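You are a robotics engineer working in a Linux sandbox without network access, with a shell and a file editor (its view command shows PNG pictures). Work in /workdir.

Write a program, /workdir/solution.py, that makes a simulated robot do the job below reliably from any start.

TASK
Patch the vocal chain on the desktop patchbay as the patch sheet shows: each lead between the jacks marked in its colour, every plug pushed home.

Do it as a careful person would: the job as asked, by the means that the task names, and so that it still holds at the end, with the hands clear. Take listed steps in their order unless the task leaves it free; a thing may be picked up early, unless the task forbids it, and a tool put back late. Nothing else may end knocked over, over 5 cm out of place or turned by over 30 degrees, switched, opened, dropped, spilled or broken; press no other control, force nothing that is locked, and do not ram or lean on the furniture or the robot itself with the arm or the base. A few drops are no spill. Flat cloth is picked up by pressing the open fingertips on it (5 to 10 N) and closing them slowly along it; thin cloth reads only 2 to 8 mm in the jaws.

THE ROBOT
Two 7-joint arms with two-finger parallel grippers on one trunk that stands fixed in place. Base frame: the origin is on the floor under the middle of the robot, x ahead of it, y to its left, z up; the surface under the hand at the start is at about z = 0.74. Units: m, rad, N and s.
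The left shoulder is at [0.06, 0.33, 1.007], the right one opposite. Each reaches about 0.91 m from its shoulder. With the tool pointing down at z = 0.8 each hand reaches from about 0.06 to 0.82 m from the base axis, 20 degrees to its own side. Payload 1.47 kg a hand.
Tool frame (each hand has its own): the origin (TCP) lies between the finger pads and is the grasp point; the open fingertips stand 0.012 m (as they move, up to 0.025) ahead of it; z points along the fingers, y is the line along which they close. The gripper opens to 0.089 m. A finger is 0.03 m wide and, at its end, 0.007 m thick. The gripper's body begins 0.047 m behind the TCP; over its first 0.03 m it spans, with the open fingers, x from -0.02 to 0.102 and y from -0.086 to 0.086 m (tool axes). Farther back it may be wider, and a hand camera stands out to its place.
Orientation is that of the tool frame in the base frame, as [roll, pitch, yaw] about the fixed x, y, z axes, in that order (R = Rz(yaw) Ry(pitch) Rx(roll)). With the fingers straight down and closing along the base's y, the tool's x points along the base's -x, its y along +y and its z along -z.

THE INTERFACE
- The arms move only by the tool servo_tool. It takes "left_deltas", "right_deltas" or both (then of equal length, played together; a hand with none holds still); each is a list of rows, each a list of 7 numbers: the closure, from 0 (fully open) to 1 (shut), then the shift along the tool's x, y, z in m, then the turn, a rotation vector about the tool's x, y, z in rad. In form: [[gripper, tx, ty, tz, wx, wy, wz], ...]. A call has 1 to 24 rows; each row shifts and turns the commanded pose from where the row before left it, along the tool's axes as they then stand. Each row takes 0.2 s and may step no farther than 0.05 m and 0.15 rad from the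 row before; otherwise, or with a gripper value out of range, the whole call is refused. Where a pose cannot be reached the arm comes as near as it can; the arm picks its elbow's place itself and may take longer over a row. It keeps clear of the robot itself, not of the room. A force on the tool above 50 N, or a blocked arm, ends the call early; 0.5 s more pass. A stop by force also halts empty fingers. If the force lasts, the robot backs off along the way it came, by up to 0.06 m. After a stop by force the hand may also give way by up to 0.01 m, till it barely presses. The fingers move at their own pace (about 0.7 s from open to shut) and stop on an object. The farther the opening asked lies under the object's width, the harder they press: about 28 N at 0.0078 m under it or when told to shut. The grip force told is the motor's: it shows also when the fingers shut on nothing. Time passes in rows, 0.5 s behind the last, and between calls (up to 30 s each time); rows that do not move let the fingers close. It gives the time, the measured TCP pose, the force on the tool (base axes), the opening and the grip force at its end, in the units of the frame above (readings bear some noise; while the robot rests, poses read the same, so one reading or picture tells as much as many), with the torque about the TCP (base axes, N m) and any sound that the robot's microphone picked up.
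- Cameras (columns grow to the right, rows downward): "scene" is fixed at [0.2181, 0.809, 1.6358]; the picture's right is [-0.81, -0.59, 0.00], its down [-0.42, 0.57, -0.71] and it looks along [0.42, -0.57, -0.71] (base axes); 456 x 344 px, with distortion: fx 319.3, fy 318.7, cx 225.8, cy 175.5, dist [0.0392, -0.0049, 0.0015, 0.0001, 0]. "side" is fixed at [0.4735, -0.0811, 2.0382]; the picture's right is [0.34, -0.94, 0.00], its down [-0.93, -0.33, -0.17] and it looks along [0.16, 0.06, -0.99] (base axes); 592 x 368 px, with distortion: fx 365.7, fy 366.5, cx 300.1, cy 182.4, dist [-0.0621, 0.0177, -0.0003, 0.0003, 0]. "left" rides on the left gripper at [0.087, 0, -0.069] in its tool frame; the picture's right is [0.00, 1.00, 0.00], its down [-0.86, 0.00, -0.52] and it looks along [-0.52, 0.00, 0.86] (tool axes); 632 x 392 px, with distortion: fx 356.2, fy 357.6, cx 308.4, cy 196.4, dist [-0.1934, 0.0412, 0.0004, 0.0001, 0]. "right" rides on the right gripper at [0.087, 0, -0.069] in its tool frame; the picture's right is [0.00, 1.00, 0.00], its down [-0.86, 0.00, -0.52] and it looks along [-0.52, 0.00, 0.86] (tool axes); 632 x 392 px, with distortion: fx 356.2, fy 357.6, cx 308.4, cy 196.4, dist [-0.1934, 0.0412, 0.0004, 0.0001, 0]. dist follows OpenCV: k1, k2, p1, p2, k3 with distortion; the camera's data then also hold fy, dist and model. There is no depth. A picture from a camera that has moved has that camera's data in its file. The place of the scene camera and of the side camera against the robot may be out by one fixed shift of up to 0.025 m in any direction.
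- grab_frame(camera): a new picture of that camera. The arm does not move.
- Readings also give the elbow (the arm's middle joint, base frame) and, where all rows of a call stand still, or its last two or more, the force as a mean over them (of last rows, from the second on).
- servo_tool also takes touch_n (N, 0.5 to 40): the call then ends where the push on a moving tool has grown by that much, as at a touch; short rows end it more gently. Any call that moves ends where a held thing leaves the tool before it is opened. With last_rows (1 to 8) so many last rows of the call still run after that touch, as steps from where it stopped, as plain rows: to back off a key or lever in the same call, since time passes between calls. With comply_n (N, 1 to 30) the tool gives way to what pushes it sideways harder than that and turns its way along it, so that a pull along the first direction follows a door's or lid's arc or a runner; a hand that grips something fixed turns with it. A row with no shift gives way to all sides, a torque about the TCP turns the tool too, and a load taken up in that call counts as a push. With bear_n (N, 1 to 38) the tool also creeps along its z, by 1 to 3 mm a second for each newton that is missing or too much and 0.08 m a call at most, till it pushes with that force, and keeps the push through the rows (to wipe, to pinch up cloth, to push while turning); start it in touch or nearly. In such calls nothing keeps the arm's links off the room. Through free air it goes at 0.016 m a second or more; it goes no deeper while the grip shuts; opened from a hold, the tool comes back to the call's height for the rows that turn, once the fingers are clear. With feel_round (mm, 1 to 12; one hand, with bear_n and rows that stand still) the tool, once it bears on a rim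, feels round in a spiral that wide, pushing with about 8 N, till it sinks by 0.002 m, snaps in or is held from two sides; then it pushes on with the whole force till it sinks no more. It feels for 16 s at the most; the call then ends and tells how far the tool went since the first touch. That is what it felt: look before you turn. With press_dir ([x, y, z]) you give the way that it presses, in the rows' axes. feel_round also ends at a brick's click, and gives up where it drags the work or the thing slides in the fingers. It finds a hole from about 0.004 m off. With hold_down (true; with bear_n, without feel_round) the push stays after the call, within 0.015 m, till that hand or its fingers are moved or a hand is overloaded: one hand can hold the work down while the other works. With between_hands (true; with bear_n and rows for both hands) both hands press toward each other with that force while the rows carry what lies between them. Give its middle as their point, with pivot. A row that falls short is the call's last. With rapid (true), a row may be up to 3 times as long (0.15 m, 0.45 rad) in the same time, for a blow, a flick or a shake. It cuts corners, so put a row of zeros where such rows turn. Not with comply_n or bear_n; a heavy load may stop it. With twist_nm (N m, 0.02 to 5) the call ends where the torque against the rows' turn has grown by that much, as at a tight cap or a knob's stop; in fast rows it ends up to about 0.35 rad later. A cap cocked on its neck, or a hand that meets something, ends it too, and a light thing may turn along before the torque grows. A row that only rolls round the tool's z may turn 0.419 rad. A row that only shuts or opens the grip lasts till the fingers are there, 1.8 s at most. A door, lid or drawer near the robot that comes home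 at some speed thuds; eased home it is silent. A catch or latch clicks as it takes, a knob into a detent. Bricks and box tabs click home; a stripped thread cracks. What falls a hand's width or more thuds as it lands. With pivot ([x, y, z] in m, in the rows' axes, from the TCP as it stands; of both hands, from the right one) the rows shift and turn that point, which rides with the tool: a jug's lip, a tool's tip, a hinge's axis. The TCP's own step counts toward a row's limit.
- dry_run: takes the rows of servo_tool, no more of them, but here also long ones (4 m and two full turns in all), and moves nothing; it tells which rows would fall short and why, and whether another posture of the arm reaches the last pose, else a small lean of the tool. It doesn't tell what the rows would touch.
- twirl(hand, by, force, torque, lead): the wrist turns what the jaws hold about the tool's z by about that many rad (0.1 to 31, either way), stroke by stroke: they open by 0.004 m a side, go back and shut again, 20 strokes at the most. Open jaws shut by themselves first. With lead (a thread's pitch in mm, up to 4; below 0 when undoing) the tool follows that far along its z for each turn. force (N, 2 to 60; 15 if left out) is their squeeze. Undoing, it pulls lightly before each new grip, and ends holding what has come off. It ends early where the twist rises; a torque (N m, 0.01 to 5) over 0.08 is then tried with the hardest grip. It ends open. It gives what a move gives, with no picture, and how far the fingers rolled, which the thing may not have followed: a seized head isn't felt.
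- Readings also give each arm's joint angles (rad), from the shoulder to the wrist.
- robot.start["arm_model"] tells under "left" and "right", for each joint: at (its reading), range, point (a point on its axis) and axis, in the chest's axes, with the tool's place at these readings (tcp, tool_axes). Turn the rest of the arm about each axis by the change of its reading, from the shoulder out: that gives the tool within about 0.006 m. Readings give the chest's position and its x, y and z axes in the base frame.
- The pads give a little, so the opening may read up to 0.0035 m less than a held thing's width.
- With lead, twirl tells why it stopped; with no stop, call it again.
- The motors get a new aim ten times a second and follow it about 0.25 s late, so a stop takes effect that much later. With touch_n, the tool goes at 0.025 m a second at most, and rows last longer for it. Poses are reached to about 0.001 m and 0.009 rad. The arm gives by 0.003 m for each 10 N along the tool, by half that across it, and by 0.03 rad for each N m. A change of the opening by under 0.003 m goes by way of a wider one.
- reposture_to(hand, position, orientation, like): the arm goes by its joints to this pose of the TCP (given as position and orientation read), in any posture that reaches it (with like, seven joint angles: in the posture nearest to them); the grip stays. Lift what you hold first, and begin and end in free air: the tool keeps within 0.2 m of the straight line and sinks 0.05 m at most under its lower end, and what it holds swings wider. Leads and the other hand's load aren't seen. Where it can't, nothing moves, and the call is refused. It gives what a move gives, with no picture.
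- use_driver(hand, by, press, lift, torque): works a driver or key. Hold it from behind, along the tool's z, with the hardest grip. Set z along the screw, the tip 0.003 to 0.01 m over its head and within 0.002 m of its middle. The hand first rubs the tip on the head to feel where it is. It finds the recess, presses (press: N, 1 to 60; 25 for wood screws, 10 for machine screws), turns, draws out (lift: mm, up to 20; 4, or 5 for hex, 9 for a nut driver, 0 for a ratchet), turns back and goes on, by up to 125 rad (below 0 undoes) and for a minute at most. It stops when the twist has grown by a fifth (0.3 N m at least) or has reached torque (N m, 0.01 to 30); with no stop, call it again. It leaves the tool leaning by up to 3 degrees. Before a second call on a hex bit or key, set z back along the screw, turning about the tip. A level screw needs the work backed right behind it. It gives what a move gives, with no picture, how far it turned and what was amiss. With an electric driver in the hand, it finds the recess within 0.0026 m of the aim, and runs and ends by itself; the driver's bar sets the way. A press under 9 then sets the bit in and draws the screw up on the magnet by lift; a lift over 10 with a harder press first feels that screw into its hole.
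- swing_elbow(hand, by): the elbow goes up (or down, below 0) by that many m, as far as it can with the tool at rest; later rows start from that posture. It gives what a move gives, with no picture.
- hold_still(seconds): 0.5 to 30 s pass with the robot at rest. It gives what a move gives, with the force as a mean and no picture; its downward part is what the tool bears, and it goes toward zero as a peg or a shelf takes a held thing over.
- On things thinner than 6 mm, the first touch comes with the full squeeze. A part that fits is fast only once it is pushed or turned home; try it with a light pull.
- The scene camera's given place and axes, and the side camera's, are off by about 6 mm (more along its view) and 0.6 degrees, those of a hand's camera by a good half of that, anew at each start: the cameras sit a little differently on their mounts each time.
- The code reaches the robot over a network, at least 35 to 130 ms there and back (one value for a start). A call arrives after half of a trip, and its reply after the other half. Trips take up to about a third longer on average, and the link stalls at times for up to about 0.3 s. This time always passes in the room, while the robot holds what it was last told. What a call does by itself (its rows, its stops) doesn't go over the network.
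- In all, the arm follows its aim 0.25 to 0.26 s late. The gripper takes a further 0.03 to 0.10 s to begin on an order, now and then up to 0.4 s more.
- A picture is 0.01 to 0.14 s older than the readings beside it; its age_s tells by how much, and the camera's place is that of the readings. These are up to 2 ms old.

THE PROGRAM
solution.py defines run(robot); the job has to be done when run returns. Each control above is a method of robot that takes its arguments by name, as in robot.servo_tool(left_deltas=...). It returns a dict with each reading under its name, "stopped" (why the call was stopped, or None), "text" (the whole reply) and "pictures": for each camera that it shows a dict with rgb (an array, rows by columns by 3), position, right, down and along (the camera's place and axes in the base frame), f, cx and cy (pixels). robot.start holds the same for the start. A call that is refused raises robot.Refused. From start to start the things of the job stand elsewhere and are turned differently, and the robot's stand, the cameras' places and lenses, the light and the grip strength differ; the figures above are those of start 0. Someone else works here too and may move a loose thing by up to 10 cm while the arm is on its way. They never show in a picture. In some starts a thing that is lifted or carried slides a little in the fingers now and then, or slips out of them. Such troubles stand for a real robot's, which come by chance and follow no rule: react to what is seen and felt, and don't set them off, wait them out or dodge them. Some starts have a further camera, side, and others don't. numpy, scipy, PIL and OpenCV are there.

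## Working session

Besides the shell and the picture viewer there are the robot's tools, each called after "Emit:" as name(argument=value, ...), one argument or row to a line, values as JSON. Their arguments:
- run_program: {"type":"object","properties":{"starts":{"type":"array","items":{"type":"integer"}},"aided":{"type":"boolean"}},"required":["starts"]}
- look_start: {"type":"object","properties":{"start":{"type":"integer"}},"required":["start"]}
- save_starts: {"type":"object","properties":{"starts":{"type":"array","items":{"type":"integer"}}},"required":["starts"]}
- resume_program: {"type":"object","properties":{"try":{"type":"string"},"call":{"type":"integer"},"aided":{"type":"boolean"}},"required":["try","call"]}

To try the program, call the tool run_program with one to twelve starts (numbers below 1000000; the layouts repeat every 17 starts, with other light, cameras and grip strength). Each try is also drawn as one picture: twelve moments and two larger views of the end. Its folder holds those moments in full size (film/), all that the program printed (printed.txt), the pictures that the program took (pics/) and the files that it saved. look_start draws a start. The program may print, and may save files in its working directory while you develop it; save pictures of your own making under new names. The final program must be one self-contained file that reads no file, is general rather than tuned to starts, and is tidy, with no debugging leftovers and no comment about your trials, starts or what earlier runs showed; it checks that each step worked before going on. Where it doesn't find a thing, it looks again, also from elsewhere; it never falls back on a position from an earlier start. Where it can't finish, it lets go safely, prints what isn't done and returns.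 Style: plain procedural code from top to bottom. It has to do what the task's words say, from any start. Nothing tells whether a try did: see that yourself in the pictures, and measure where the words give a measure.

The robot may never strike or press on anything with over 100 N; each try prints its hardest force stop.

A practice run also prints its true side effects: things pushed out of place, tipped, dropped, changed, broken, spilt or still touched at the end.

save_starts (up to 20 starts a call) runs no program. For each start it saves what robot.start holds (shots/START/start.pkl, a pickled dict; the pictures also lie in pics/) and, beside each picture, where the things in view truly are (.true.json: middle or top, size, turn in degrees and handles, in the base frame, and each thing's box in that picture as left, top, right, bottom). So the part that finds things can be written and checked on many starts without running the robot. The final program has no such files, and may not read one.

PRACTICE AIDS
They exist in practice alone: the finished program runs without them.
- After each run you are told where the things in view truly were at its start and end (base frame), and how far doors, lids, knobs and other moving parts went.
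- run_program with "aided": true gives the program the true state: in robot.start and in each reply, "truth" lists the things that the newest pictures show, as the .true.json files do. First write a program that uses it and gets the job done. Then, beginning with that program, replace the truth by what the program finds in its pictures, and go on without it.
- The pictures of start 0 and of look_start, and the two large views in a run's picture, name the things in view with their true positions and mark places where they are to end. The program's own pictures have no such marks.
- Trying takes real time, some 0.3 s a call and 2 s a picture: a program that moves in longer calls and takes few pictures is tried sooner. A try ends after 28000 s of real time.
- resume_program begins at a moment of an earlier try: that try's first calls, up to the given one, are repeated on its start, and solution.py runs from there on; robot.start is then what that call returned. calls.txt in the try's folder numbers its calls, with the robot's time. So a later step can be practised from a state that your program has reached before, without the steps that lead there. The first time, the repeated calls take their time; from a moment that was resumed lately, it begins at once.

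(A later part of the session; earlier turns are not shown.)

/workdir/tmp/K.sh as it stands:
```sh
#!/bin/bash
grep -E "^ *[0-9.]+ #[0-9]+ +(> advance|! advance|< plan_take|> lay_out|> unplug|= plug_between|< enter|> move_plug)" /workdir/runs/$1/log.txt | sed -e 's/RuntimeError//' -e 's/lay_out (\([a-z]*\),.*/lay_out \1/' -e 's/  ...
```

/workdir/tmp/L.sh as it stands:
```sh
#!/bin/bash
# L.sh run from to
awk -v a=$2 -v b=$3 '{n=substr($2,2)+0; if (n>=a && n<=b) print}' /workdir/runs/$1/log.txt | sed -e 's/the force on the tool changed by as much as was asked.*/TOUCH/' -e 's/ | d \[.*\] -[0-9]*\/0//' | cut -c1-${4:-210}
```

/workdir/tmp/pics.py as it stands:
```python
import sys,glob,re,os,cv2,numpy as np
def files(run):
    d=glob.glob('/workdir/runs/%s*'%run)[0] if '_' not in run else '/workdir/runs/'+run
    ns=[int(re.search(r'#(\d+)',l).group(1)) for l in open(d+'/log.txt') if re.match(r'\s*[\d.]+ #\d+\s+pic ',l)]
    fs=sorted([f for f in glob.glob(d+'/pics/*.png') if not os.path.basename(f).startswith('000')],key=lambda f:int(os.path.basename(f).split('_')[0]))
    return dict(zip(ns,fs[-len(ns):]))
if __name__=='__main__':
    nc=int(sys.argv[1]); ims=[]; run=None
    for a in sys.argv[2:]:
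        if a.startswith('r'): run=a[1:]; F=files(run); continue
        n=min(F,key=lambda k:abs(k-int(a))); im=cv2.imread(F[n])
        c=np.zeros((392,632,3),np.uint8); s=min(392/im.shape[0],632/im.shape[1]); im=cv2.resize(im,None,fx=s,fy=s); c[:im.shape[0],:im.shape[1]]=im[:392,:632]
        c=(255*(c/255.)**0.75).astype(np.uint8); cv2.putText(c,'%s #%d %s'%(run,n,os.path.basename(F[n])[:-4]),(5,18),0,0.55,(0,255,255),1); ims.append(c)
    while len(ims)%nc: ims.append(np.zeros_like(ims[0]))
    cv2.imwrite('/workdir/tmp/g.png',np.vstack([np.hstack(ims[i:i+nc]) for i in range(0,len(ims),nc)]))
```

```bash
cd /workdir && tmp/L.sh 017_start12 466 510 260; echo; tmp/K.sh 017_start8 | tail -22
```

```text
 693.0 #466      . servo l 18  [0.4317 0.071 0.9178] [-174 -21] F [0.8, 0.1, -0.4] w 0.0137 q [0.5 -0.1 0.2 2.4 -0.4 0.6 -2]  
 693.0 #467      pic left r [0.447 0.073 0.891] 106/1 | r [0.518 0.001 0.8] -97/0 intool [-0.0041 0.0003 0.0307]
 693.0 #467      = bay_in_place () -> True
 693.0 #467      = plug_after_sliding (red, ([-0.0068 0.0001 0.0217], [0.3615 0.0035 0.9323]), True) -> ([-0.0068 0.0001 0.0217], [0.3615 0.0035 0.9323])
 696.0 #468      . servo l 11  [0.574 0.0861 0.8726] [-174 -21] F [-0.3, 0.1, 0.2] w 0.0137 q [0.4 0.3 0.1 2.1 -0.5 0.5 -2.2]  
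 696.0 #469      pic left r [0.589 0.087 0.845] 106/1 | r [0.518 0.001 0.8] -97/0 intool [-0.0032 0.0001 0.0313]
 696.0 #469      = bay_in_place () -> True
 696.0 #469      = plug_after_sliding (red, ([-0.0068 0.0001 0.0217], [0.3615 0.0035 0.9323]), False) -> ([-0.0068 0.0001 0.0217], [0.3615 0.0035 0.9323])
 696.0 #469      > enter (left, red, (output, 1), ([-0.0068 0.0001 0.0217], [0.3615 0.0035 0.9323]), -3.039)
 697.8 #470        . servo l 1  [0.5743 0.0861 0.8623] [-174 -21] F [0.2, 0.4, -0.3] w 0.0137 q [0.4 0.3 0 2.1 -0.5 0.5 -2.2]  
 699.3 #471        . servo l 1  [0.5723 0.0867 0.8608] [-174 -21] F [0.2, 0.7, -0.4] w 0.0137 q [0.4 0.3 0 2.1 -0.5 0.5 -2.2]  
 700.3 #472        . servo l 1  [0.5732 0.0867 0.8619] [-174 -21] F [0.0, 0.7, 0.8] w 0.0137 q [0.4 0.3 0 2.1 -0.5 0.5 -2.2]  
 703.9 #473        . servo l 15 {'touch_n': 9} [0.5727 0.0869 0.8476] [-174 -21] F [-2.5, 0.5, 1.4] w 0.0137 q [0.4 0.3 0 2.1 -0.5 0.5 -2.2]  
 705.6 #474        . servo l 6 {'touch_n': 12} [0.5738 0.0869 0.8419] [-174 -21] F [-5.6, 1.9, 8.1] w 0.0137 q [0.4 0.3 0 2.1 -0.5 0.4 -2.1]  
 705.6 #475        pic left r [0.588 0.088 0.815] 106/3 | r [0.518 0.001 0.8] -97/0 intool [-0.0031 0.0001 0.0304]
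 705.6 #475        = plug_after_sliding (red, ([-0.0068 0.0001 0.0217], [0.3615 0.0035 0.9323]), False) -> ([-0.0068 0.0001 0.0217], [0.3615 0.0035 0.9323])
 705.6 #475      < enter 0.01561 cpu 0.1
 707.2 #476      . servo l 1  [0.5738 0.087 0.842] [-174 -22] F [1.4, 0.3, 0.6] w 0.0246 q [0.4 0.3 0 2.1 -0.5 0.4 -2.1]  
 708.5 #477      . servo l 3  [0.5808 0.0876 0.8653] [-174 -10] F [-0.9, 0.3, 0.2] w 0.0246 q [0.3 0.4 0.2 1.9 -0.2 0.7 -2.4]  
 709.3 #478      . servo l 1  [0.58 0.0878 0.8723] [-174 -10] F [-1.3, 0.7, 0.4] w 0.0246 q [0.3 0.4 0.2 1.9 -0.2 0.7 -2.4]  
 709.3 #478    > press_home (left, (output, 1))
 710.1 #479      . servo l 1  [0.5809 0.0869 0.8703] [-174 -10] F [-0.5, 0.5, 0.4] w 0.0246 q [0.3 0.4 0.2 1.9 -0.2 0.7 -2.4]  
 710.9 #480      . servo l 1  [0.5792 0.0873 0.8705] [-174 -10] F [0.6, -0.5, 0.8] w 0.0246 q [0.3 0.4 0.2 1.9 -0.2 0.7 -2.4]  
 711.6 #481      . servo l 1  [0.5802 0.0876 0.8704] [-174 -10] F [-0.4, 0.3, -0.4] w 0.0246 q [0.3 0.4 0.2 1.9 -0.2 0.7 -2.4]  
 712.8 #482      . servo l 1  [0.5801 0.0875 0.8705] [-174 -10] F [0.9, -0.2, 0.0] w 0.0063 q [0.3 0.4 0.2 1.9 -0.2 0.7 -2.4]  
 714.9 #483      . servo l 23 {'touch_n': 4} [0.5813 0.0876 0.8671] [-174 -10] F [0.5, 0.8, -0.5] w 0.0074 q [0.3 0.4 0.2 1.9 -0.2 0.7 -2.4] stopped in row 7 (left hand): TOUCH
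 715.9 #484      . servo l 1  [0.5813 0.0878 0.8671] [-174 -10] F [0.3, 0.7, 0.3] w 0.0067 q [0.3 0.4 0.2 1.9 -0.2 0.7 -2.4]  
 718.0 #485      . servo l 8 {'bear_n': 24} [0.5804 0.088 0.8551] [-174 -11] F [0.0, -0.6, 8.7] w 0.0068 q [0.3 0.4 0.1 1.9 -0.2 0.7 -2.4]  heard: snap
 720.2 #486      . servo l 8 {'bear_n': 31} [0.5806 0.0879 0.8536] [-174 -12] F [-2.6, 0.8, 29.2] w 0.0068 q [0.3 0.4 0.1 2 -0.3 0.6 -2.4]  chest axes: [[1.0, 0.0, 0.0006], [0.0, 1.0, 0.0001], [-0.0006, -0.0001, 1.0]]
 722.0 #487      . servo l 1  [0.5802 0.0882 0.8537] [-174 -12] F [0.7, -0.4, -0.3] w 0.0253 q [0.3 0.4 0.1 2 -0.3 0.6 -2.4]  
 724.8 #488      . servo l 11  [0.4274 0.0756 0.9448] [-174 -23] F [-0.7, 0.9, 0.2] w 0.0253 q [0.5 -0.2 0.2 2.4 -0.4 0.7 -2.1]  
 725.6 #489      . servo l 1  [0.4305 0.0731 0.9628] [-174 -25] F [-0.2, 0.4, -0.5] w 0.0253 q [0.5 -0.2 0.2 2.4 -0.4 0.7 -2.1]  
 725.6 #489    ! press_home RuntimeError('the red plug did not go home')
 725.6 #489  ! advance RuntimeError('the red plug did not go home')
 725.6 #489  > let_go ()
 725.6 #489  > find_bay ()
 727.2 #490    . servo l 5  [0.4303 -0.0006 1.04] [-180 -5] F [-0.5, 0.2, 0.8] w 0.0888 q [0.6 0 0.2 1.8 -0.1 1.2 -2.4]  
 728.3 #492    pic left r [0.587 0.089 0.8] 107/0 | r [0.518 0.001 0.8] -97/0
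 728.3 #492  > advance (red, (output, 1), False)
 728.3 #492    > approach ((output, 1))
 729.9 #493      . servo l 4  [0.4321 0.0714 0.9707] [-174 -25] F [0.8, 0.5, -0.7] w 0.0243 q [0.5 -0.3 0.2 2.4 -0.4 0.7 -2.1]  
 729.9 #494      pic left r [0.587 0.089 0.8] 107/0 | r [0.518 0.001 0.8] -97/0
 729.9 #494      = bay_in_place () -> True
 733.4 #495      . servo l 14  [0.5801 0.088 0.8629] [-174 -10] F [-0.2, 0.0, 0.0] w 0.0243 q [0.3 0.4 0.1 1.9 -0.2 0.7 -2.4]  
 733.4 #495    < approach left cpu 0.1
 733.4 #495    > press_home (left, (output, 1))
 734.2 #496      . servo l 1  [0.5808 0.0875 0.8596] [-174 -10] F [-0.1, 0.4, 0.2] w 0.0243 q [0.3 0.4 0.1 1.9 -0.2 0.7 -2.4]  
 735.2 #497      . servo l 1  [0.5808 0.0874 0.8598] [-174 -10] F [0.6, -1.1, 0.5] w 0.0093 q [0.3 0.4 0.1 1.9 -0.2 0.7 -2.4]  
 738.5 #498      . servo l 12 {'touch_n': 4} [0.5811 0.0877 0.8503] [-174 -10] F [1.2, -0.5, 1.3] w 0.0093 q [0.3 0.4 0.1 1.9 -0.2 0.7 -2.4] stopped in row 12 (left hand): TOUCH
 739.4 #499      . servo l 1  [0.5811 0.088 0.8504] [-174 -10] F [-0.1, 1.7, 0.4] w 0.008 q [0.3 0.4 0.1 1.9 -0.2 0.7 -2.4]  
 741.6 #500      . servo l 8 {'bear_n': 24} [0.5812 0.0878 0.8503] [-174 -12] F [-3.4, 2.2, 23.5] w 0.008 q [0.3 0.4 0.1 1.9 -0.3 0.7 -2.4]  chest axes: [[1.0, 0.0, 0.0005], [0.0, 1.0, 0.0], [-0.0005, 0.0, 1.0]]
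 743.4 #501      . servo l 1  [0.5806 0.088 0.8503] [-174 -12] F [-1.2, 0.5, -0.3] w 0.0251 q [0.3 0.4 0.1 2 -0.3 0.7 -2.4]  
 746.4 #502      . servo l 11  [0.4296 0.0744 0.9458] [-174 -23] F [-0.7, -0.2, 0.7] w 0.0251 q [0.5 -0.2 0.2 2.4 -0.4 0.7 -2]  
 747.1 #503      . servo l 1  [0.432 0.072 0.9605] [-174 -25] F [0.9, 0.7, 0.0] w 0.0251 q [0.5 -0.2 0.2 2.4 -0.4 0.7 -2]  
 747.1 #503  > inspect_plugs ()
 748.7 #504    . servo l 5  [0.3984 -0.0374 1.014] [-175 -15] F [1.2, -0.3, -0.3] w 0.089 q [0.6 -0 0.3 2 -0.2 1 -2]  
 749.8 #506    pic left r [0.587 0.089 0.8] 107/0 | r [0.518 0.001 0.8] -97/0
 749.8 #506    = bay_in_place () -> True
 749.8 #506    = plug_in_jack (purple, (input, 6)) -> (0.9995, 0.0009588)
 749.8 #506    = plug_in_jack (purple, (output, 4)) -> (0.3371, None)
 749.8 #506    = plug_in_jack (green, (input, 4)) -> (0.9758, 0.0002431)
 749.8 #506    = plug_in_jack (green, (output, 2)) -> (0.9902, 0.0006222)
 749.8 #506    = plug_in_jack (yellow, (input, 2)) -> (0.9877, -0.0003762)
 749.8 #506    = plug_in_jack (yellow, (output, 3)) -> (0.9768, -0.0002532)
 749.8 #506    = plug_in_jack (red, (input, 3)) -> (0.9853, -0.0002017)
 749.8 #506    = plug_in_jack (red, (output, 1)) -> (0.9733, -6.781e-05)
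 752.4 #507    . servo l 7  [0.4349 -0.121 1.012] [-140 -15] F [-0.4, 0.0, 0.5] w 0.089 q [0.8 0.4 0.3 1.4 -0.4 1.4 -1.3]  
 753.5 #509    pic left r [0.587 0.089 0.8] 107/0 | r [0.518 0.001 0.8] -97/0
 753.5 #509    = bay_in_place () -> True
 753.5 #509    = plug_in_jack (purple, (output, 4)) -> (0.9763, 0.001233)
 753.5 #509  > let_go ()
 755.9 #510  . repos l 0  [0.4191 0.55 1.08] [-30 0] F [0.0, 0.7, -0.3] w 0.089 q [-0.5 -0.2 -0 1.9 -0 1.4 -1.1]  

 606.0 #418 = plug_between_fingers (yellow) -> ([-0.0114 -0 0.0179], [0.473 -0.1725 0.864])
 607.0 #420 = plug_between_fingers (yellow) -> None
 608.6 #422 = plug_between_fingers (yellow) -> ([-0.0101 0.0001 0.0201], [0.477 -0.0174 0.8787])
 623.2 #430 < enter 0.01211
 639.7 #442 > advance (red, (input, 3), False)
 644.4 #446 > lay_out red
 679.0 #464 > advance (red, (input, 3), False)
 688.8 #469 < plan_take (left, False, None)
 701.5 #479 = plug_between_fingers (red) -> ([-0.0073 0.0007 0.0245], [0.4318 0.0026 0.9019])
 702.7 #481 = plug_between_fingers (red) -> ([-0.0072 0.0005 0.0246], [0.4333 0.0064 0.9012])
 716.3 #489 < enter 0.01809
 733.8 #501 > advance (red, (output, 1), False)
 737.6 #505 < plan_take (left, True, ([0.38 0.0195 0.747], -2.094))
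 747.5 #513 > move_plug (left, red, [0.4442 0.1611 0.7474], 5.483, [0.38 0.0195 0.747], 1.047)
 758.1 #519 > advance (red, (output, 1), False)
 767.4 #524 < plan_take (left, False, ([0.38 -0.0254 0.747], -2.094))
 775.2 #531 > move_plug (left, red, [0.359 0.0356 0.7471], -3.107, [0.38 -0.0254 0.747], -2.094)
 786.4 #538 = plug_between_fingers (red) -> ([-0.0023 0.0022 0.0221], [0.301 0.2334 0.9246])
 788.3 #540 = plug_between_fingers (red) -> ([-0.0072 0.0025 0.0262], [0.4224 0.2605 0.8681])
 789.5 #542 = plug_between_fingers (red) -> ([-0.0073 0.0029 0.0265], [0.4511 0.3118 0.8362])
 791.6 #545 = plug_between_fingers (red) -> ([-0.0061 0.0005 0.0274], [0.479 0.0132 0.8777])
 805.4 #553 < enter 0.01767
```

```bash
cd /workdir && for r in runs/017_* runs/016_*; do echo $r; grep -E "bear_n|> press_home" $r/log.txt | sed -e 's/chest axes.*//' -e 's/q \[[^]]*\]//' -e 's/  */ /g' -e 's/. servo//' | awk '/press_home/{printf "\n%s %s %s ",$5,$6,$7; next}{printf "| %s %s %s %s %s %s %s %s", $7,$10,$14,$15,$16,$18,$19,$20}' ; echo; done | cut -c1-170
```

```text
runs/017_start10

(right, (input, 6)) | [0.5853 [172 -4.5, 23.3] w heard: snap 
(left, (output, 4)) | [0.6079 [-158 0.8, 14.1] w heard: snap 
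(left, (input, 4)) | [0.5498 [-158 -0.8, 9.0] w heard: snap 
(left, (output, 2)) | [0.5724 [-158 0.1, 14.3] w heard: snap 
(right, (input, 2)) | [0.5159 [192 -4.2, 20.8] w heard: snap 
(right, (output, 3)) | [0.5906 [182 -2.2, 15.3] w heard: snap 
(left, (input, 3)) | [0.5326 [-158 4.8, 23.9] w heard: snap 
(left, (output, 1)) | [0.5562 [-158 2.0, 9.4] w heard: snap | [0.5559 [-158 0.3, 31.7] w   
runs/017_start11

(right, (input, 6)) | [0.5369 [181 -2.0, 19.0] w heard: snap 
(left, (output, 4)) | [0.5797 [-170 1.9, 21.5] w heard: snap 
(left, (input, 4)) | [0.5186 [-169 1.1, 16.6] w heard: snap 
(left, (output, 2)) | [0.5629 [-169 0.1, 10.9] w heard: snap 
(right, (input, 2)) | [0.5032 [191 -3.3, 19.0] w heard: snap 
(right, (output, 3)) | [0.5732 [191 -2.8, 19.6] w heard: snap 
(left, (input, 3)) | [0.5117 [-169 4.3, 21.9] w heard: snap 
(left, (output, 1)) | [0.5562 [-169 2.1, 15.8] w heard: snap 
runs/017_start12

(right, (input, 6)) | [0.5006 [176 -0.6, 15.6] w heard: snap 
(left, (output, 4)) | [0.5695 [-185 0.0, 14.8] w heard: snap 
(left, (input, 4)) | [0.5087 [-184 4.3, 22.9] w heard: snap 
(left, (output, 2)) | [0.5761 [-185 1.2, 15.4] w heard: snap 
(right, (input, 2)) | [0.5141 [176 -2.7, 19.4] w heard: snap 
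(right, (output, 3)) | [0.573 [176 -1.9, 16.6] w heard: snap 
(left, (input, 3)) | [0.5118 [-184 2.4, 14.5] w heard: snap 
(left, (output, 1)) | [0.5804 [-174 -0.6, 8.7] w heard: snap | [0.5806 [-174 0.8, 29.2] w   
(left, (output, 1)) | [0.5812 [-174 2.2, 23.5] w   
runs/017_start14

(right, (input, 6)) | [0.4948 [157 -2.6, 23.3] w heard: snap 
(left, (output, 4)) | [0.5904 [-183 2.6, 22.4] w   | [0.5831 [-183 0.0, 16.5] w heard: snap 
(left, (input, 4)) | [0.5298 [-183 2.8, 22.2] w heard: snap 
(left, (output, 2)) | [0.6214 [-183 0.5, 11.0] w heard: snap 
(right, (input, 2)) | [0.566 [157 -3.9, 20.8] w heard: snap 
(right, (output, 3)) | [0.6055 [157 -2.4, 19.5] w heard: snap 
(left, (input, 3)) | [0.5486 [-183 5.3, 21.4] w heard: snap 
(left, (output, 1)) | [0.6409 [-173 1.8, 20.1] w heard: snap 
runs/017_start2

(right, (input, 6)) | [0.5401 [174 -3.5, 21.0] w heard: snap 
(left, (output, 4)) | [0.5975 [-176 3.7, 23.7] w heard: snap 
(left, (input, 4)) | [0.5351 [-176 3.4, 20.3] w heard: snap 
(left, (output, 2)) | [0.5909 [-177 0.1, 14.6] w heard: snap 
(right, (input, 2)) | [0.5277 [184 0.6, 9.6] w heard: snap 
(right, (output, 3)) | [0.5941 [184 -1.4, 15.5] w heard: snap 
(left, (input, 3)) | [0.533 [-177 1.5, 22.6] w heard: snap 
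(left, (output, 1)) | [0.5878 [-166 -0.6, 8.8] w heard: snap 
runs/017_start4

(right, (input, 6)) | [0.5195 [172 -2.2, 24.6] w heard: snap 
(left, (output, 4)) | [0.5927 [-188 1.1, 13.3] w heard: snap 
(left, (input, 4)) | [0.5306 [-189 2.8, 19.4] w heard: snap 
(left, (output, 2)) | [0.6053 [-178 2.9, 17.1] w heard: snap 
(right, (input, 2)) | [0.5444 [172 -3.8, 19.5] w heard: snap 
(right, (output, 3)) | [0.5992 [172 -2.3, 19.7] w heard: snap 
(left, (input, 3)) | [0.5367 [-188 1.8, 15.4] w heard: snap 
(right, (input, 3)) | [0.5367 [172 0.5, 11.2] w heard: snap 
(right, (input, 3)) | [0.5411 [172 -0.7, 23.4] w   | [0.5401 [172 -0.4, 28.9] w   
(right, (input, 3)) | [0.5382 [172 -2.6, 24.0] w   | [0.5342 [172 -2.3, 28.8] w heard: snap 
(left, (output, 1)) | [0.6098 [-178 -0.5, 9.5] w heard: snap 
runs/017_start6

(right, (input, 6)) | [0.5216 [180 -2.5, 21.4] w   | [0.5206 [180 -0.8, 30.4] w   
(right, (input, 6)) | [0.5235 [179 -1.8, 24.3] w   | [0.5224 [179 -1.3, 30.9] w   
(right, (input, 6)) | [0.5199 [179 -1.1, 18.1] w heard: snap 
(left, (output, 4)) | [0.5851 [-181 3.1, 23.6] w heard: snap 
(left, (input, 4)) | [0.5251 [-181 4.0, 21.5] w heard: snap 
(left, (output, 2)) | [0.5875 [-170 1.2, 14.7] w heard: snap 
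(right, (input, 2)) | [0.5234 [179 0.2, 11.4] w heard: snap 
(right, (output, 3)) | [0.5864 [179 -3.6, 19.7] w heard: snap 
(left, (input, 3)) | [0.5253 [-181 4.9, 23.5] w heard: snap 
(left, (output, 1)) | [0.5884 [-170 1.8, 21.7] w heard: snap 
runs/017_start8

(right, (input, 6)) | [0.5741 [181 -0.6, 11.4] w heard: snap 
(left, (output, 4)) | [0.6213 [-170 3.8, 18.1] w heard: snap 
(left, (input, 4)) | [0.5579 [-170 4.1, 18.4] w heard: snap 
(left, (output, 2)) | [0.6039 [-169 1.3, 21.3] w heard: snap 
(right, (input, 2)) | [0.5412 [190 -3.3, 18.6] w heard: snap 
(right, (output, 3)) | [0.613 [191 -2.7, 19.8] w heard: snap 
(left, (input, 3)) | [0.5504 [-170 3.4, 21.9] w heard: snap 
(left, (output, 1)) | [0.5941 [-170 -0.3, 7.9] w heard: snap 
runs/016_start1

(right, (input, 6)) | [0.5438 [177 -0.1, 9.9] w   | [0.5436 [177 -2.4, 30.6] w heard: snap 
(left, (output, 4)) | [0.6107 [-183 -2.8, 9.4] w heard: snap 
(left, (input, 4)) | [0.5484 [-183 -0.9, 8.4] w heard: snap | [0.6038 [-173 -1.0, 0.3] w stopped in row
(left, (output, 2)) | [0.6151 [-173 -0.7, 9.4] w heard: snap 
(right, (input, 2)) | [0.5534 [177 0.9, 9.8] w heard: snap 
(left, (output, 3)) | [0.6147 [-173 2.6, 21.1] w   | [0.6122 [-173 1.3, 31.0] w   
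(left, (output, 3)) | [0.6139 [-173 2.9, 22.3] w heard: snap 
(left, (input, 3)) | [0.5508 [-183 -0.3, 9.2] w   | [0.5506 [-184 1.8, 30.6] w heard: snap 
(right, (output, 1)) | [0.6188 [177 -2.0, 20.0] w   | [0.6172 [177 -1.7, 29.4] w heard: snap 
runs/016_start10

(right, (input, 6)) | [0.5849 [172 -0.8, 12.4] w heard: snap | [0.5948 [182 -1.3, 0.4] w stopped in row
(right, (output, 4)) | [0.6061 [182 0.1, 9.8] w heard: snap 
(left, (input, 4)) | [0.5506 [-158 -1.1, 10.0] w   | [0.55 [-158 0.4, 29.3] w heard: snap 
(left, (output, 2)) | [0.5717 [-158 -1.5, 9.1] w heard: snap 
(right, (input, 2)) | [0.5151 [192 -5.2, 18.3] w heard: snap | [0.5834 [-158 0.7, -0.2] w stopped in row
(left, (output, 3)) | [0.5904 [-158 0.3, 12.9] w   | [0.5894 [-158 1.0, 30.3] w   
(left, (output, 3)) | [0.5902 [-158 2.1, 20.9] w   | [0.5897 [-158 1.0, 30.9] w   
(left, (output, 3)) | [0.5906 [-158 2.1, 22.7] w   | [0.5898 [-158 1.0, 31.4] w   
(left, (output, 3)) | [0.5916 [-158 1.4, 22.4] w   | [0.5908 [-158 1.7, 29.9] w   
(left, (output, 3)) | [0.5927 [-158 2.3, 21.6] w   | [0.5908 [-158 0.3, 34.1] w   
(left, (output, 3)) | [0.5917 [-158 2.1, 20.9] w   | [0.5906 [-158 0.7, 31.6] w   
(left, (output, 3)) | [0.5927 [-158 3.1, 20.1] w   | [0.5918 [-158 1.3, 31.3] w   
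(left, (output, 3)) | [0.5918 [-158 1.5, 23.0] w   | [0.5907 [-158 0.6, 31.8] w   
(left, (output, 3)) | [0.5898 [-158 0.4, 20.6] w   | [0.589 [-158 0.4, 31.7] w   
(left, (output, 3)) | [0.5904 [-158 1.4, 21.9] w   | [0.5896 [-158 -0.2, 30.2] w   
(left, (output, 3)) | [0.5915 [-158 2.4, 21.3] w   | [0.5904 [-158 2.2, 30.7] w   
(left, (output, 3)) | [0.59 [-158 1.3, 21.3] w   | [0.5888 [-158 1.1, 30.7] w   | [0.5233 [-158 0.8, -0.1] w stopped in row
(left, (input, 3)) | [0.5333 [-158 0.6, 14.4] w heard: snap 
(right, (output, 1)) | [0.5569 [192 -2.0, 10.2] w   | [0.5566 [192 -3.1, 30.1] w heard: snap 
runs/016_start14

(right, (input, 6)) | [0.4949 [157 -1.4, 16.0] w heard: snap | [0.5752 [-185 -2.7, 6.8] w   | [0.574 [-183 0.0, 0.5] w stopped in row
(right, (input, 2)) | [0.5651 [157 0.2, 9.6] w   | [0.5645 [157 -0.6, 30.1] w heard: snap 
(right, (output, 3)) | [0.6043 [157 0.4, 10.0] w heard: snap | [0.4844 [-193 -0.7, 1.2] w stopped in row
(right, (input, 6)) | [0.4943 [158 1.0, 9.2] w   | [0.4937 [158 -1.2, 28.6] w heard: snap 
(left, (output, 4)) | [0.5878 [-184 2.0, 21.3] w   | [0.5859 [-183 2.6, 29.1] w heard: snap 
(left, (input, 4)) | [0.5296 [-183 -1.1, 11.8] w   | [0.5293 [-183 1.5, 30.3] w heard: snap 
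(right, (input, 4)) | [0.5292 [157 1.2, 9.2] w stops so far:
(right, (input, 4)) | [0.5308 [157 -1.0, 10.2] w stops so far:| [0.5299 [157 -2.2, 30.0] w stops so far:
(right, (input, 4)) | [0.5317 [157 -0.5, 9.3] w stops so far:| [0.5309 [157 -0.7, 29.5] w stops so far:
(left, (output, 2)) | [0.6235 [-173 1.3, 20.1] w stops so far:| [0.6216 [-173 2.7, 29.0] w stops so far:
runs/016_start15

(right, (input, 6)) | [0.56 [161 -0.9, 13.1] w heard: snap | [0.6351 [-181 -0.8, 0.0] w stopped in row
(left, (output, 4)) | [0.6526 [-180 1.7, 10.9] w   | [0.6524 [-180 1.5, 29.0] w heard: snap 
(left, (input, 4)) | [0.5912 [-190 -0.3, 11.9] w   | [0.5906 [-190 2.1, 29.8] w heard: snap 
(right, (output, 2)) | [0.6826 [160 -1.4, 15.1] w heard: snap 
(right, (input, 2)) | [0.6253 [160 -1.4, 10.9] w heard: snap 
(left, (output, 3)) | [0.6669 [-180 1.0, 14.3] w heard: snap 
(left, (input, 3)) | [0.6092 [-181 2.7, 14.5] w heard: snap 
(right, (output, 1)) | [0.6936 [160 2.4, 12.2] w heard: snap 
runs/016_start16

(right, (input, 6)) | [0.5171 [162 -0.2, 8.5] w   | [0.5172 [162 -0.6, 28.9] w heard: snap 
(left, (output, 4)) | [0.5941 [-188 1.8, 10.5] w   | [0.5937 [-188 4.0, 29.4] w heard: snap 
(left, (input, 4)) | [0.5314 [-188 -1.0, 9.2] w   | [0.5308 [-187 1.9, 30.1] w heard: snap | [0.5921 [172 -0.6, 0.3] w stopped in row
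(right, (output, 2)) | [0.6046 [172 -0.2, 11.1] w heard: snap 
(right, (input, 2)) | [0.5435 [173 -0.8, 20.2] w heard: snap 
(right, (output, 3)) | [0.5987 [172 0.6, 9.2] w heard: snap 
(left, (input, 3)) | [0.5366 [-187 2.7, 17.6] w heard: snap | [0.5989 [-177 0.1, -0.6] w stopped in row
(left, (output, 1)) | [0.6116 [-178 1.8, 20.0] w   | [0.6099 [-178 1.7, 29.8] w heard: snap 
runs/016_start9

(right, (input, 6)) | [0.5757 [165 -1.0, 19.9] w heard: snap 
(left, (output, 4)) | [0.6597 [-184 3.8, 17.7] w   | [0.6583 [-184 2.8, 30.3] w heard: snap 
(left, (input, 4)) | [0.5999 [-184 2.8, 16.0] w heard: snap 
(right, (output, 2)) | [0.6805 [165 0.7, 9.7] w heard: snap 
(right, (input, 2)) | [0.6234 [166 -2.6, 10.7] w heard: snap | [0.6229 [166 -2.3, 30.6] w   
(left, (output, 3)) | [0.6711 [-184 2.9, 21.5] w   | [0.669 [-184 3.3, 30.0] w   
(right, (output, 3)) | [0.6688 [166 -1.5, 21.4] w   | [0.6664 [166 -0.1, 0.4] w stopped in row
(left, (input, 3)) | [0.6088 [-185 0.4, 9.4] w stops so far:
(right, (output, 1)) | [0.6928 [165 -2.1, 21.1] w stops so far:| [0.6911 [165 -2.7, 30.3] w stops so far:
```

```bash
cd /workdir && tmp/L.sh 017_start8 346 358 230; python tmp/pics.py 3 r017_start8 346 355 357 387 389 420
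```

```text
 511.9 #346      . servo r 2  [0.4134 0.0139 0.7903] [204 -0] F [-0.1, 0.1, 0.8] w 0.0249 q [0.8 0.3 -0 2.2 0 0.6 -2.8]  
 514.2 #347      . servo r 9 {'touch_n': 4} [0.4125 0.0139 0.7737] [204 -0] F [0.3, -0.3, -0.4] w 0.0249 q [0.8 0.4 -0 2.2 -0 0.6 -2.8]  
 514.2 #347    < straddle ([0.4185 0.0161 0.754], -2.728) cpu 0.3
 514.2 #347    > move_plug (right, yellow, [0.4185 0.0161 0.754], -2.728, [0.4 0.0741 0.747], 2.094)
 515.2 #348      . servo r 1  [0.4124 0.0139 0.7736] [204 -0] F [0.0, 0.5, 0.9] w 0.0143 q [0.8 0.4 -0 2.2 -0 0.6 -2.8]  
 518.8 #349      . servo r 15  [0.3981 0.0797 0.7937] [120 0] F [0.4, 0.1, 0.7] w 0.0143 q [1.1 0.5 -0.2 2 0.1 0.7 -1.3]  
 519.5 #350      . servo r 1  [0.3971 0.0785 0.7819] [120 -0] F [0.1, -0.1, -0.7] w 0.0143 q [1.1 0.5 -0.2 2 0.1 0.7 -1.3]  
 521.4 #351      . servo r 8 {'touch_n': 4} [0.3958 0.0791 0.7733] [120 0] F [-0.3, 0.1, -0.1] w 0.0143 q [1.1 0.5 -0.2 2 0.2 0.7 -1.3] stopped in row 7 (right hand): TOUCH
 522.2 #352      . servo r 1  [0.3957 0.0792 0.7734] [120 0] F [-0.1, 0.1, 0.2] w 0.0143 q [1.1 0.5 -0.2 2 0.2 0.7 -1.3]  
 522.2 #352    > take (right, yellow, [0.4 0.0741 0.747], 2.094)
 523.3 #353      . servo r 1  [0.3958 0.0791 0.7735] [120 0] F [0.7, 0.2, -0.2] w 0.0182 q [1.1 0.5 -0.2 2 0.2 0.7 -1.3]  
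 526.1 #354      . servo r 10  [0.4084 0.0591 0.7672] [120 60] F [-0.8, -0.1, 1.2] w 0.0182 q [0.2 0.7 0.3 2 1.1 1 -2.5]  
 526.1 #355      pic right y [0.549 0.105 0.8] -74/1 | y [0.386 0.083 0.747] -117/85 intool [-0.0006 -0.0077 0.0377]
 526.1 #355      = plug_between_fingers (yellow) -> None
 527.2 #356      . servo r 1  [0.4088 0.0589 0.7672] [120 60] F [0.8, -0.4, 0.7] w 0.0141 q [0.2 0.7 0.3 2 1.1 1 -2.5]  
 527.2 #357      pic right y [0.549 0.105 0.8] -74/1 | y [0.39 0.088 0.747] -135/85 intool [0.0007 -0.0019 0.04]
 527.2 #357      = plug_between_fingers (yellow) -> ([-0.0029 -0.0007 0.0307], [0.4114 -0.0795 0.9079])
 528.4 #358      . servo r 1  [0.4088 0.0589 0.7672] [120 60] F [-0.3, -1.0, -0.2] w 0.025 q [0.2 0.7 0.3 2 1.1 1 -2.5]  
 528.4 #358    ! take RuntimeError('the yellow plug sits badly in the fingers')
 528.4 #358  ! advance RuntimeError('the yellow plug sits badly in the fingers')
 528.4 #358  > let_go ()
```

View /workdir/tmp/g.png

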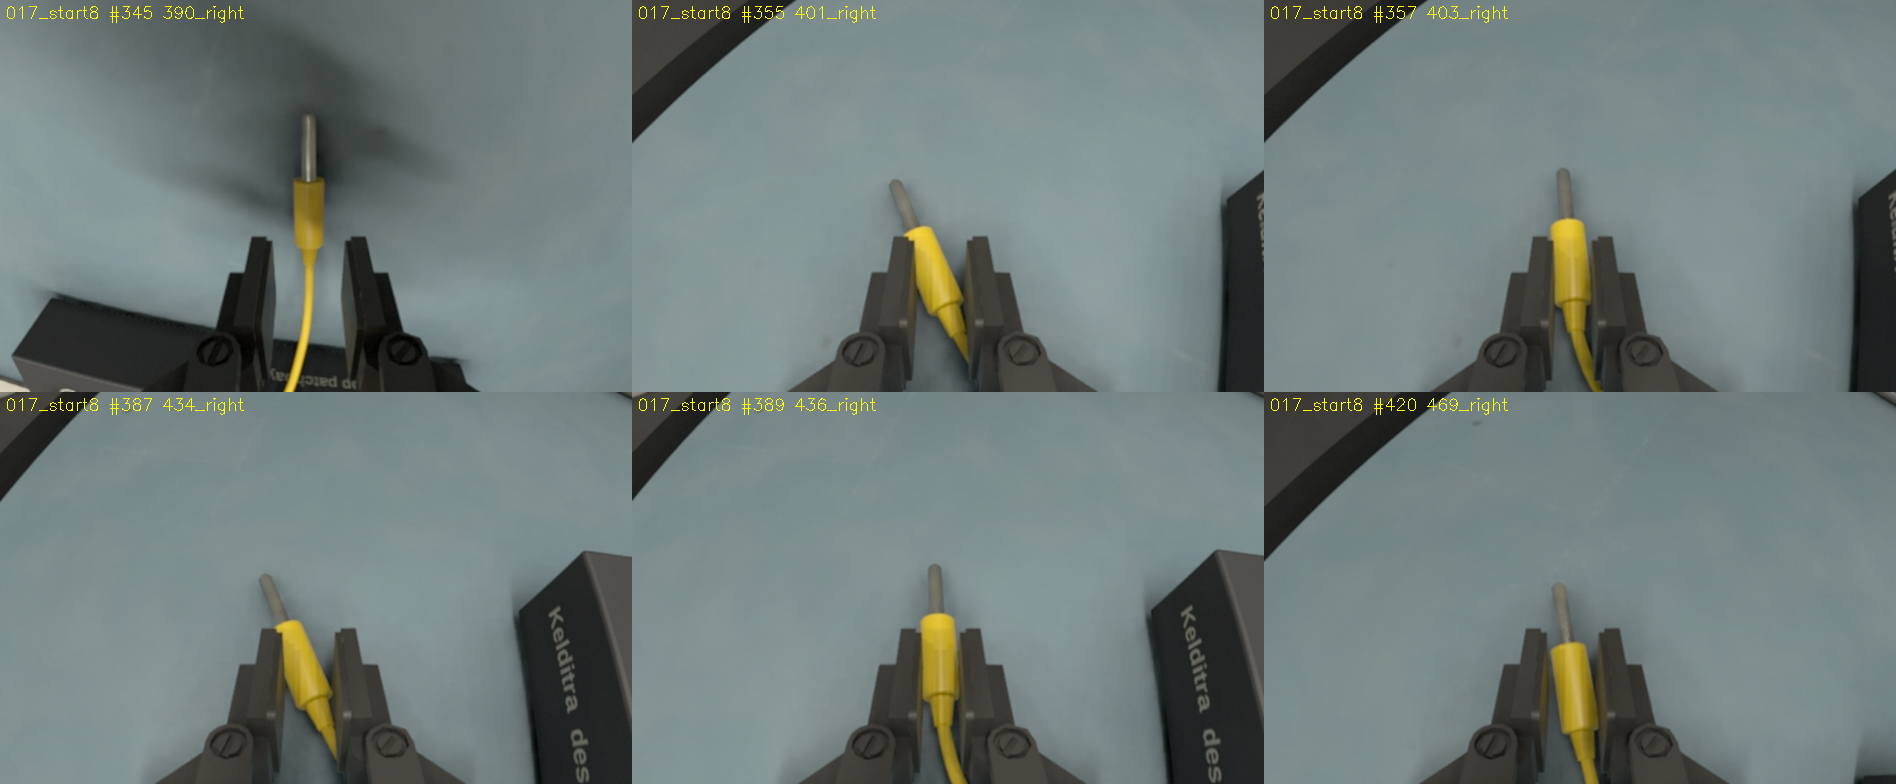

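```bash
cd /workdir && tmp/K.sh 017_start4 | sed -n 12,75p
```

```text
 201.8 #142 = plug_between_fingers (purple) -> None
 203.5 #144 = plug_between_fingers (purple) -> ([-0.0102 -0.0002 0.0208], [0.4753 0.012 0.8797])
 219.5 #154 < enter 0.01737
 238.1 #167 > advance (green, (input, 4), False)
 244.0 #171 > lay_out green
 274.3 #187 > advance (green, (input, 4), False)
 287.0 #194 < plan_take (left, False, None)
 305.1 #208 = plug_between_fingers (green) -> ([-0.0069 -0.0004 0.0269], [0.4263 -0.0087 0.9045])
 306.2 #210 = plug_between_fingers (green) -> ([-0.0088 -0.0006 0.0192], [0.4263 -0.001 0.9045])
 307.4 #212 = plug_between_fingers (green) -> ([-0.0089 -0.0002 0.0189], [0.4343 0.0006 0.9007])
 321.9 #220 < enter 0.01809
 338.5 #231 > advance (green, (output, 2), False)
 342.6 #235 < plan_take (left, False, ([0.4 -0.0295 0.747], -2.094))
 347.4 #238 ! advance ('the left hand cannot get at the green plug')
 352.2 #242 > advance (green, (output, 2), False)
 355.3 #245 < plan_take (left, True, ([0.4 -0.031 0.747], -2.094))
 367.8 #254 > move_plug (left, green, [0.4295 0.048 0.7576], 5.7, [0.4 -0.031 0.747], 1.047)
 376.4 #260 > advance (green, (output, 2), False)
 385.2 #265 < plan_take (left, False, ([0.4 -0.0317 0.747], -2.094))
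 393.8 #273 > move_plug (left, green, [0.4057 -0.0326 0.749], -2.533, [0.4 -0.0317 0.747], -2.094)
 409.5 #281 = plug_between_fingers (green) -> ([-0.0098 0.0003 0.018], [0.3987 0.2105 0.8926])
 410.7 #283 = plug_between_fingers (green) -> ([-0.0099 -0.0002 0.0178], [0.4311 0.0118 0.9022])
 426.0 #292 < enter 0.01787
 441.9 #302 > advance (yellow, (input, 2), False)
 446.0 #306 > lay_out yellow
 481.6 #324 > advance (yellow, (input, 2), False)
 494.5 #331 < plan_take (right, False, None)
 512.3 #345 = plug_between_fingers (yellow) -> ([-0.0066 -0.0003 0.0243], [0.4154 0.0015 0.9096])
 513.6 #347 = plug_between_fingers (yellow) -> ([-0.0079 0.0006 0.0195], [0.4191 -0.0041 0.9079])
 514.8 #349 = plug_between_fingers (yellow) -> ([-0.0079 0.0007 0.0192], [0.4133 -0.0093 0.9105])
 540.4 #366 < enter 0.01711
 557.3 #377 > advance (yellow, (output, 3), False)
 560.5 #380 < plan_take (right, False, ([0.4 0.0137 0.747], 1.833))
 569.2 #388 > move_plug (right, yellow, [0.4246 -0.0622 0.7571], -2.852, [0.4 0.0137 0.747], 1.833)
 581.4 #396 = plug_between_fingers (yellow) -> ([-0.0068 -0.0012 0.022], [0.3589 -0.2709 0.8932])
 582.6 #398 = plug_between_fingers (yellow) -> ([-0.005 0.0004 0.0223], [0.3407 -0.025 0.9398])
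 599.1 #408 < enter 0.01721
 616.5 #420 > advance (red, (input, 3), False)
 620.6 #424 > lay_out red
 655.8 #442 > advance (red, (input, 3), False)
 668.1 #449 < plan_take (left, False, None)
 686.8 #462 = plug_between_fingers (red) -> ([-0.0074 -0.0003 0.0244], [0.4285 0.0003 0.9035])
 688.0 #464 = plug_between_fingers (red) -> ([-0.0073 -0.0001 0.0242], [0.4308 -0.0046 0.9024])
 703.6 #474 < enter 0.01858
 721.1 #486 > advance (red, (output, 1), False)
 725.2 #490 < plan_take (left, False, ([0.4 -0.0047 0.747], -2.094))
 728.2 #492 ! advance ('the left hand cannot get at the red plug')
 734.2 #497 > advance (red, (output, 1), False)
 737.1 #500 < plan_take (left, False, ([0.4 -0.0059 0.747], -2.094))
 740.0 #502 ! advance ('the left hand cannot get at the red plug')
 744.2 #506 > advance (red, (output, 1), False)
 747.2 #509 < plan_take (left, False, ([0.4 -0.0055 0.747], -2.094))
 750.1 #511 ! advance ('the left hand cannot get at the red plug')
 754.3 #515 > advance (red, (output, 1), False)
 757.3 #518 < plan_take (left, False, ([0.4 -0.0056 0.747], -2.094))
 760.2 #520 ! advance ('the left hand cannot get at the red plug')
 764.4 #524 > advance (red, (output, 1), True)
 767.3 #527 > lay_out red
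 767.3 #527 > unplug ((input, 3))
 808.1 #546 > advance (red, (input, 3), False)
 818.7 #553 < plan_take (right, False, ([0.46 0.2228 0.747], 1.571))
 834.7 #564 > move_plug (right, red, [0.4398 0.2037 0.7471], 2.166, [0.46 0.2228 0.747], 1.571)
 845.1 #571 = plug_between_fingers (red) -> ([-0.0083 -0.0004 0.0169], [0.7076 -0.2196 0.6716])
 846.5 #573 = plug_between_fingers (red) -> ([-0.0084 -0.0012 0.0234], [0.4702 -0.238 0.8498])
```

```bash
cd /workdir && tmp/L.sh 017_start4 486 502 250 | grep -v "servo\|repos"; tmp/K.sh 017_start4 | sed -n 76,110p;  python tmp/pics.py 3 r017_start4 235 238 490 492 546 553
```

```text
 721.1 #486  > advance (red, (output, 1), False)
 721.1 #486    > search_plugs (red)
 725.2 #490      pic left r [0.395 0.098 0.748] 73/82 | r [0.545 -0.018 0.8] -103/0
 725.2 #490      = bay_in_place () -> True
 725.2 #490      = loose_plugs (red) -> (([0.4042 0.0953 0.748], [-0.9581 0.2862 0.0094]))
 725.2 #490    < search_plugs (([0.4042 0.0953 0.748], [-0.9581 0.2862 0.0094])) cpu 0.3
 725.2 #490    > plan_take (red, (output, 1), [0.4042 0.0953 0.748], [-0.9581 0.2862 0.0094])
 725.2 #490    < plan_take (left, False, ([0.4 -0.0047 0.747], -2.094)) cpu 0.2
 725.2 #490    > straddle (left, red, [0.4042 0.0953 0.748], [-0.9581 0.2862 0.0094], False)
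 728.2 #492      pic left r [0.395 0.098 0.748] 73/82 | r [0.545 -0.018 0.8] -103/0
 728.2 #492      = loose_plugs (red) -> (([0.4049 0.0938 0.7484], [-0.9318 0.351 0.0925]))
 728.2 #492    ! straddle RuntimeError('the left hand cannot get at the red plug')
 728.2 #492  ! advance RuntimeError('the left hand cannot get at the red plug')
 728.2 #492  > let_go ()
 729.8 #493  > find_bay ()
 734.2 #497    pic left r [0.395 0.098 0.748] 73/82 | r [0.545 -0.018 0.8] -103/0
 734.2 #497  > advance (red, (output, 1), False)
 734.2 #497    > search_plugs (red)
 737.1 #500      pic left r [0.395 0.098 0.748] 73/82 | r [0.545 -0.018 0.8] -103/0
 737.1 #500      = bay_in_place () -> True
 737.1 #500      = loose_plugs (red) -> (([0.405 0.0941 0.7473], [-0.9461 0.3234 0.0165]), ([0.5543 0.0377 0.7487], [0.895 -0.4314 0.1133]))
 737.1 #500    < search_plugs (([0.405 0.0941 0.7473], [-0.9461 0.3234 0.0165]), ([0.5543 0.0377 0.7487], [0.895 -0.4314 0.1133])) cpu 0.2
 737.1 #500    > plan_take (red, (output, 1), [0.405 0.0941 0.7473], [-0.9461 0.3234 0.0165])
 737.1 #500    < plan_take (left, False, ([0.4 -0.0059 0.747], -2.094)) cpu 0.2
 737.1 #500    > straddle (left, red, [0.405 0.0941 0.7473], [-0.9461 0.3234 0.0165], False)
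 740.0 #502      pic left r [0.395 0.098 0.748] 73/82 | r [0.545 -0.018 0.8] -103/0
 740.0 #502      = loose_plugs (red) -> (([0.4047 0.0939 0.7482], [-0.9303 0.3582 0.079]))
 740.0 #502    ! straddle RuntimeError('the left hand cannot get at the red plug')
 740.0 #502  ! advance RuntimeError('the left hand cannot get at the red plug')
 740.0 #502  > let_go ()
 847.8 #575 = plug_between_fingers (red) -> ([-0.0081 0.0002 0.0239], [0.4855 0.0202 0.874])
 863.2 #585 < enter 0.01863
 879.6 #596 > advance (red, (output, 1), False)
 882.7 #599 > lay_out red
 882.7 #599 > unplug ((input, 3))
 917.5 #614 > advance (red, (input, 3), False)
 928.3 #621 < plan_take (right, False, ([0.42 0.2359 0.747], 1.833))
 944.2 #632 > move_plug (right, red, [0.4017 0.2366 0.747], 2.176, [0.42 0.2359 0.747], 1.833)
 953.9 #639 = plug_between_fingers (red) -> None
 955.2 #641 = plug_between_fingers (red) -> ([-0.0095 0.0002 0.0223], [0.4986 0.0146 0.8667])
 970.4 #651 < enter 0.01134
 989.9 #664 ! advance ('the red plug did not go home')
1000.9 #669 > advance (red, (input, 3), False)
1027.5 #684 > advance (red, (output, 1), False)
1031.4 #688 < plan_take (left, False, ([0.36 -0.1893 0.747], -2.094))
1047.7 #698 > move_plug (left, red, [0.3564 -0.1296 0.747], -2.958, [0.36 -0.1893 0.747], -2.094)
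1058.0 #705 = plug_between_fingers (red) -> ([-0.0087 0.0016 0.0245], [0.4584 0.2767 0.8446])
1059.8 #707 = plug_between_fingers (red) -> ([-0.008 -0.0001 0.0257], [0.4794 0.013 0.8775])
1075.2 #716 < enter 0.01757
```

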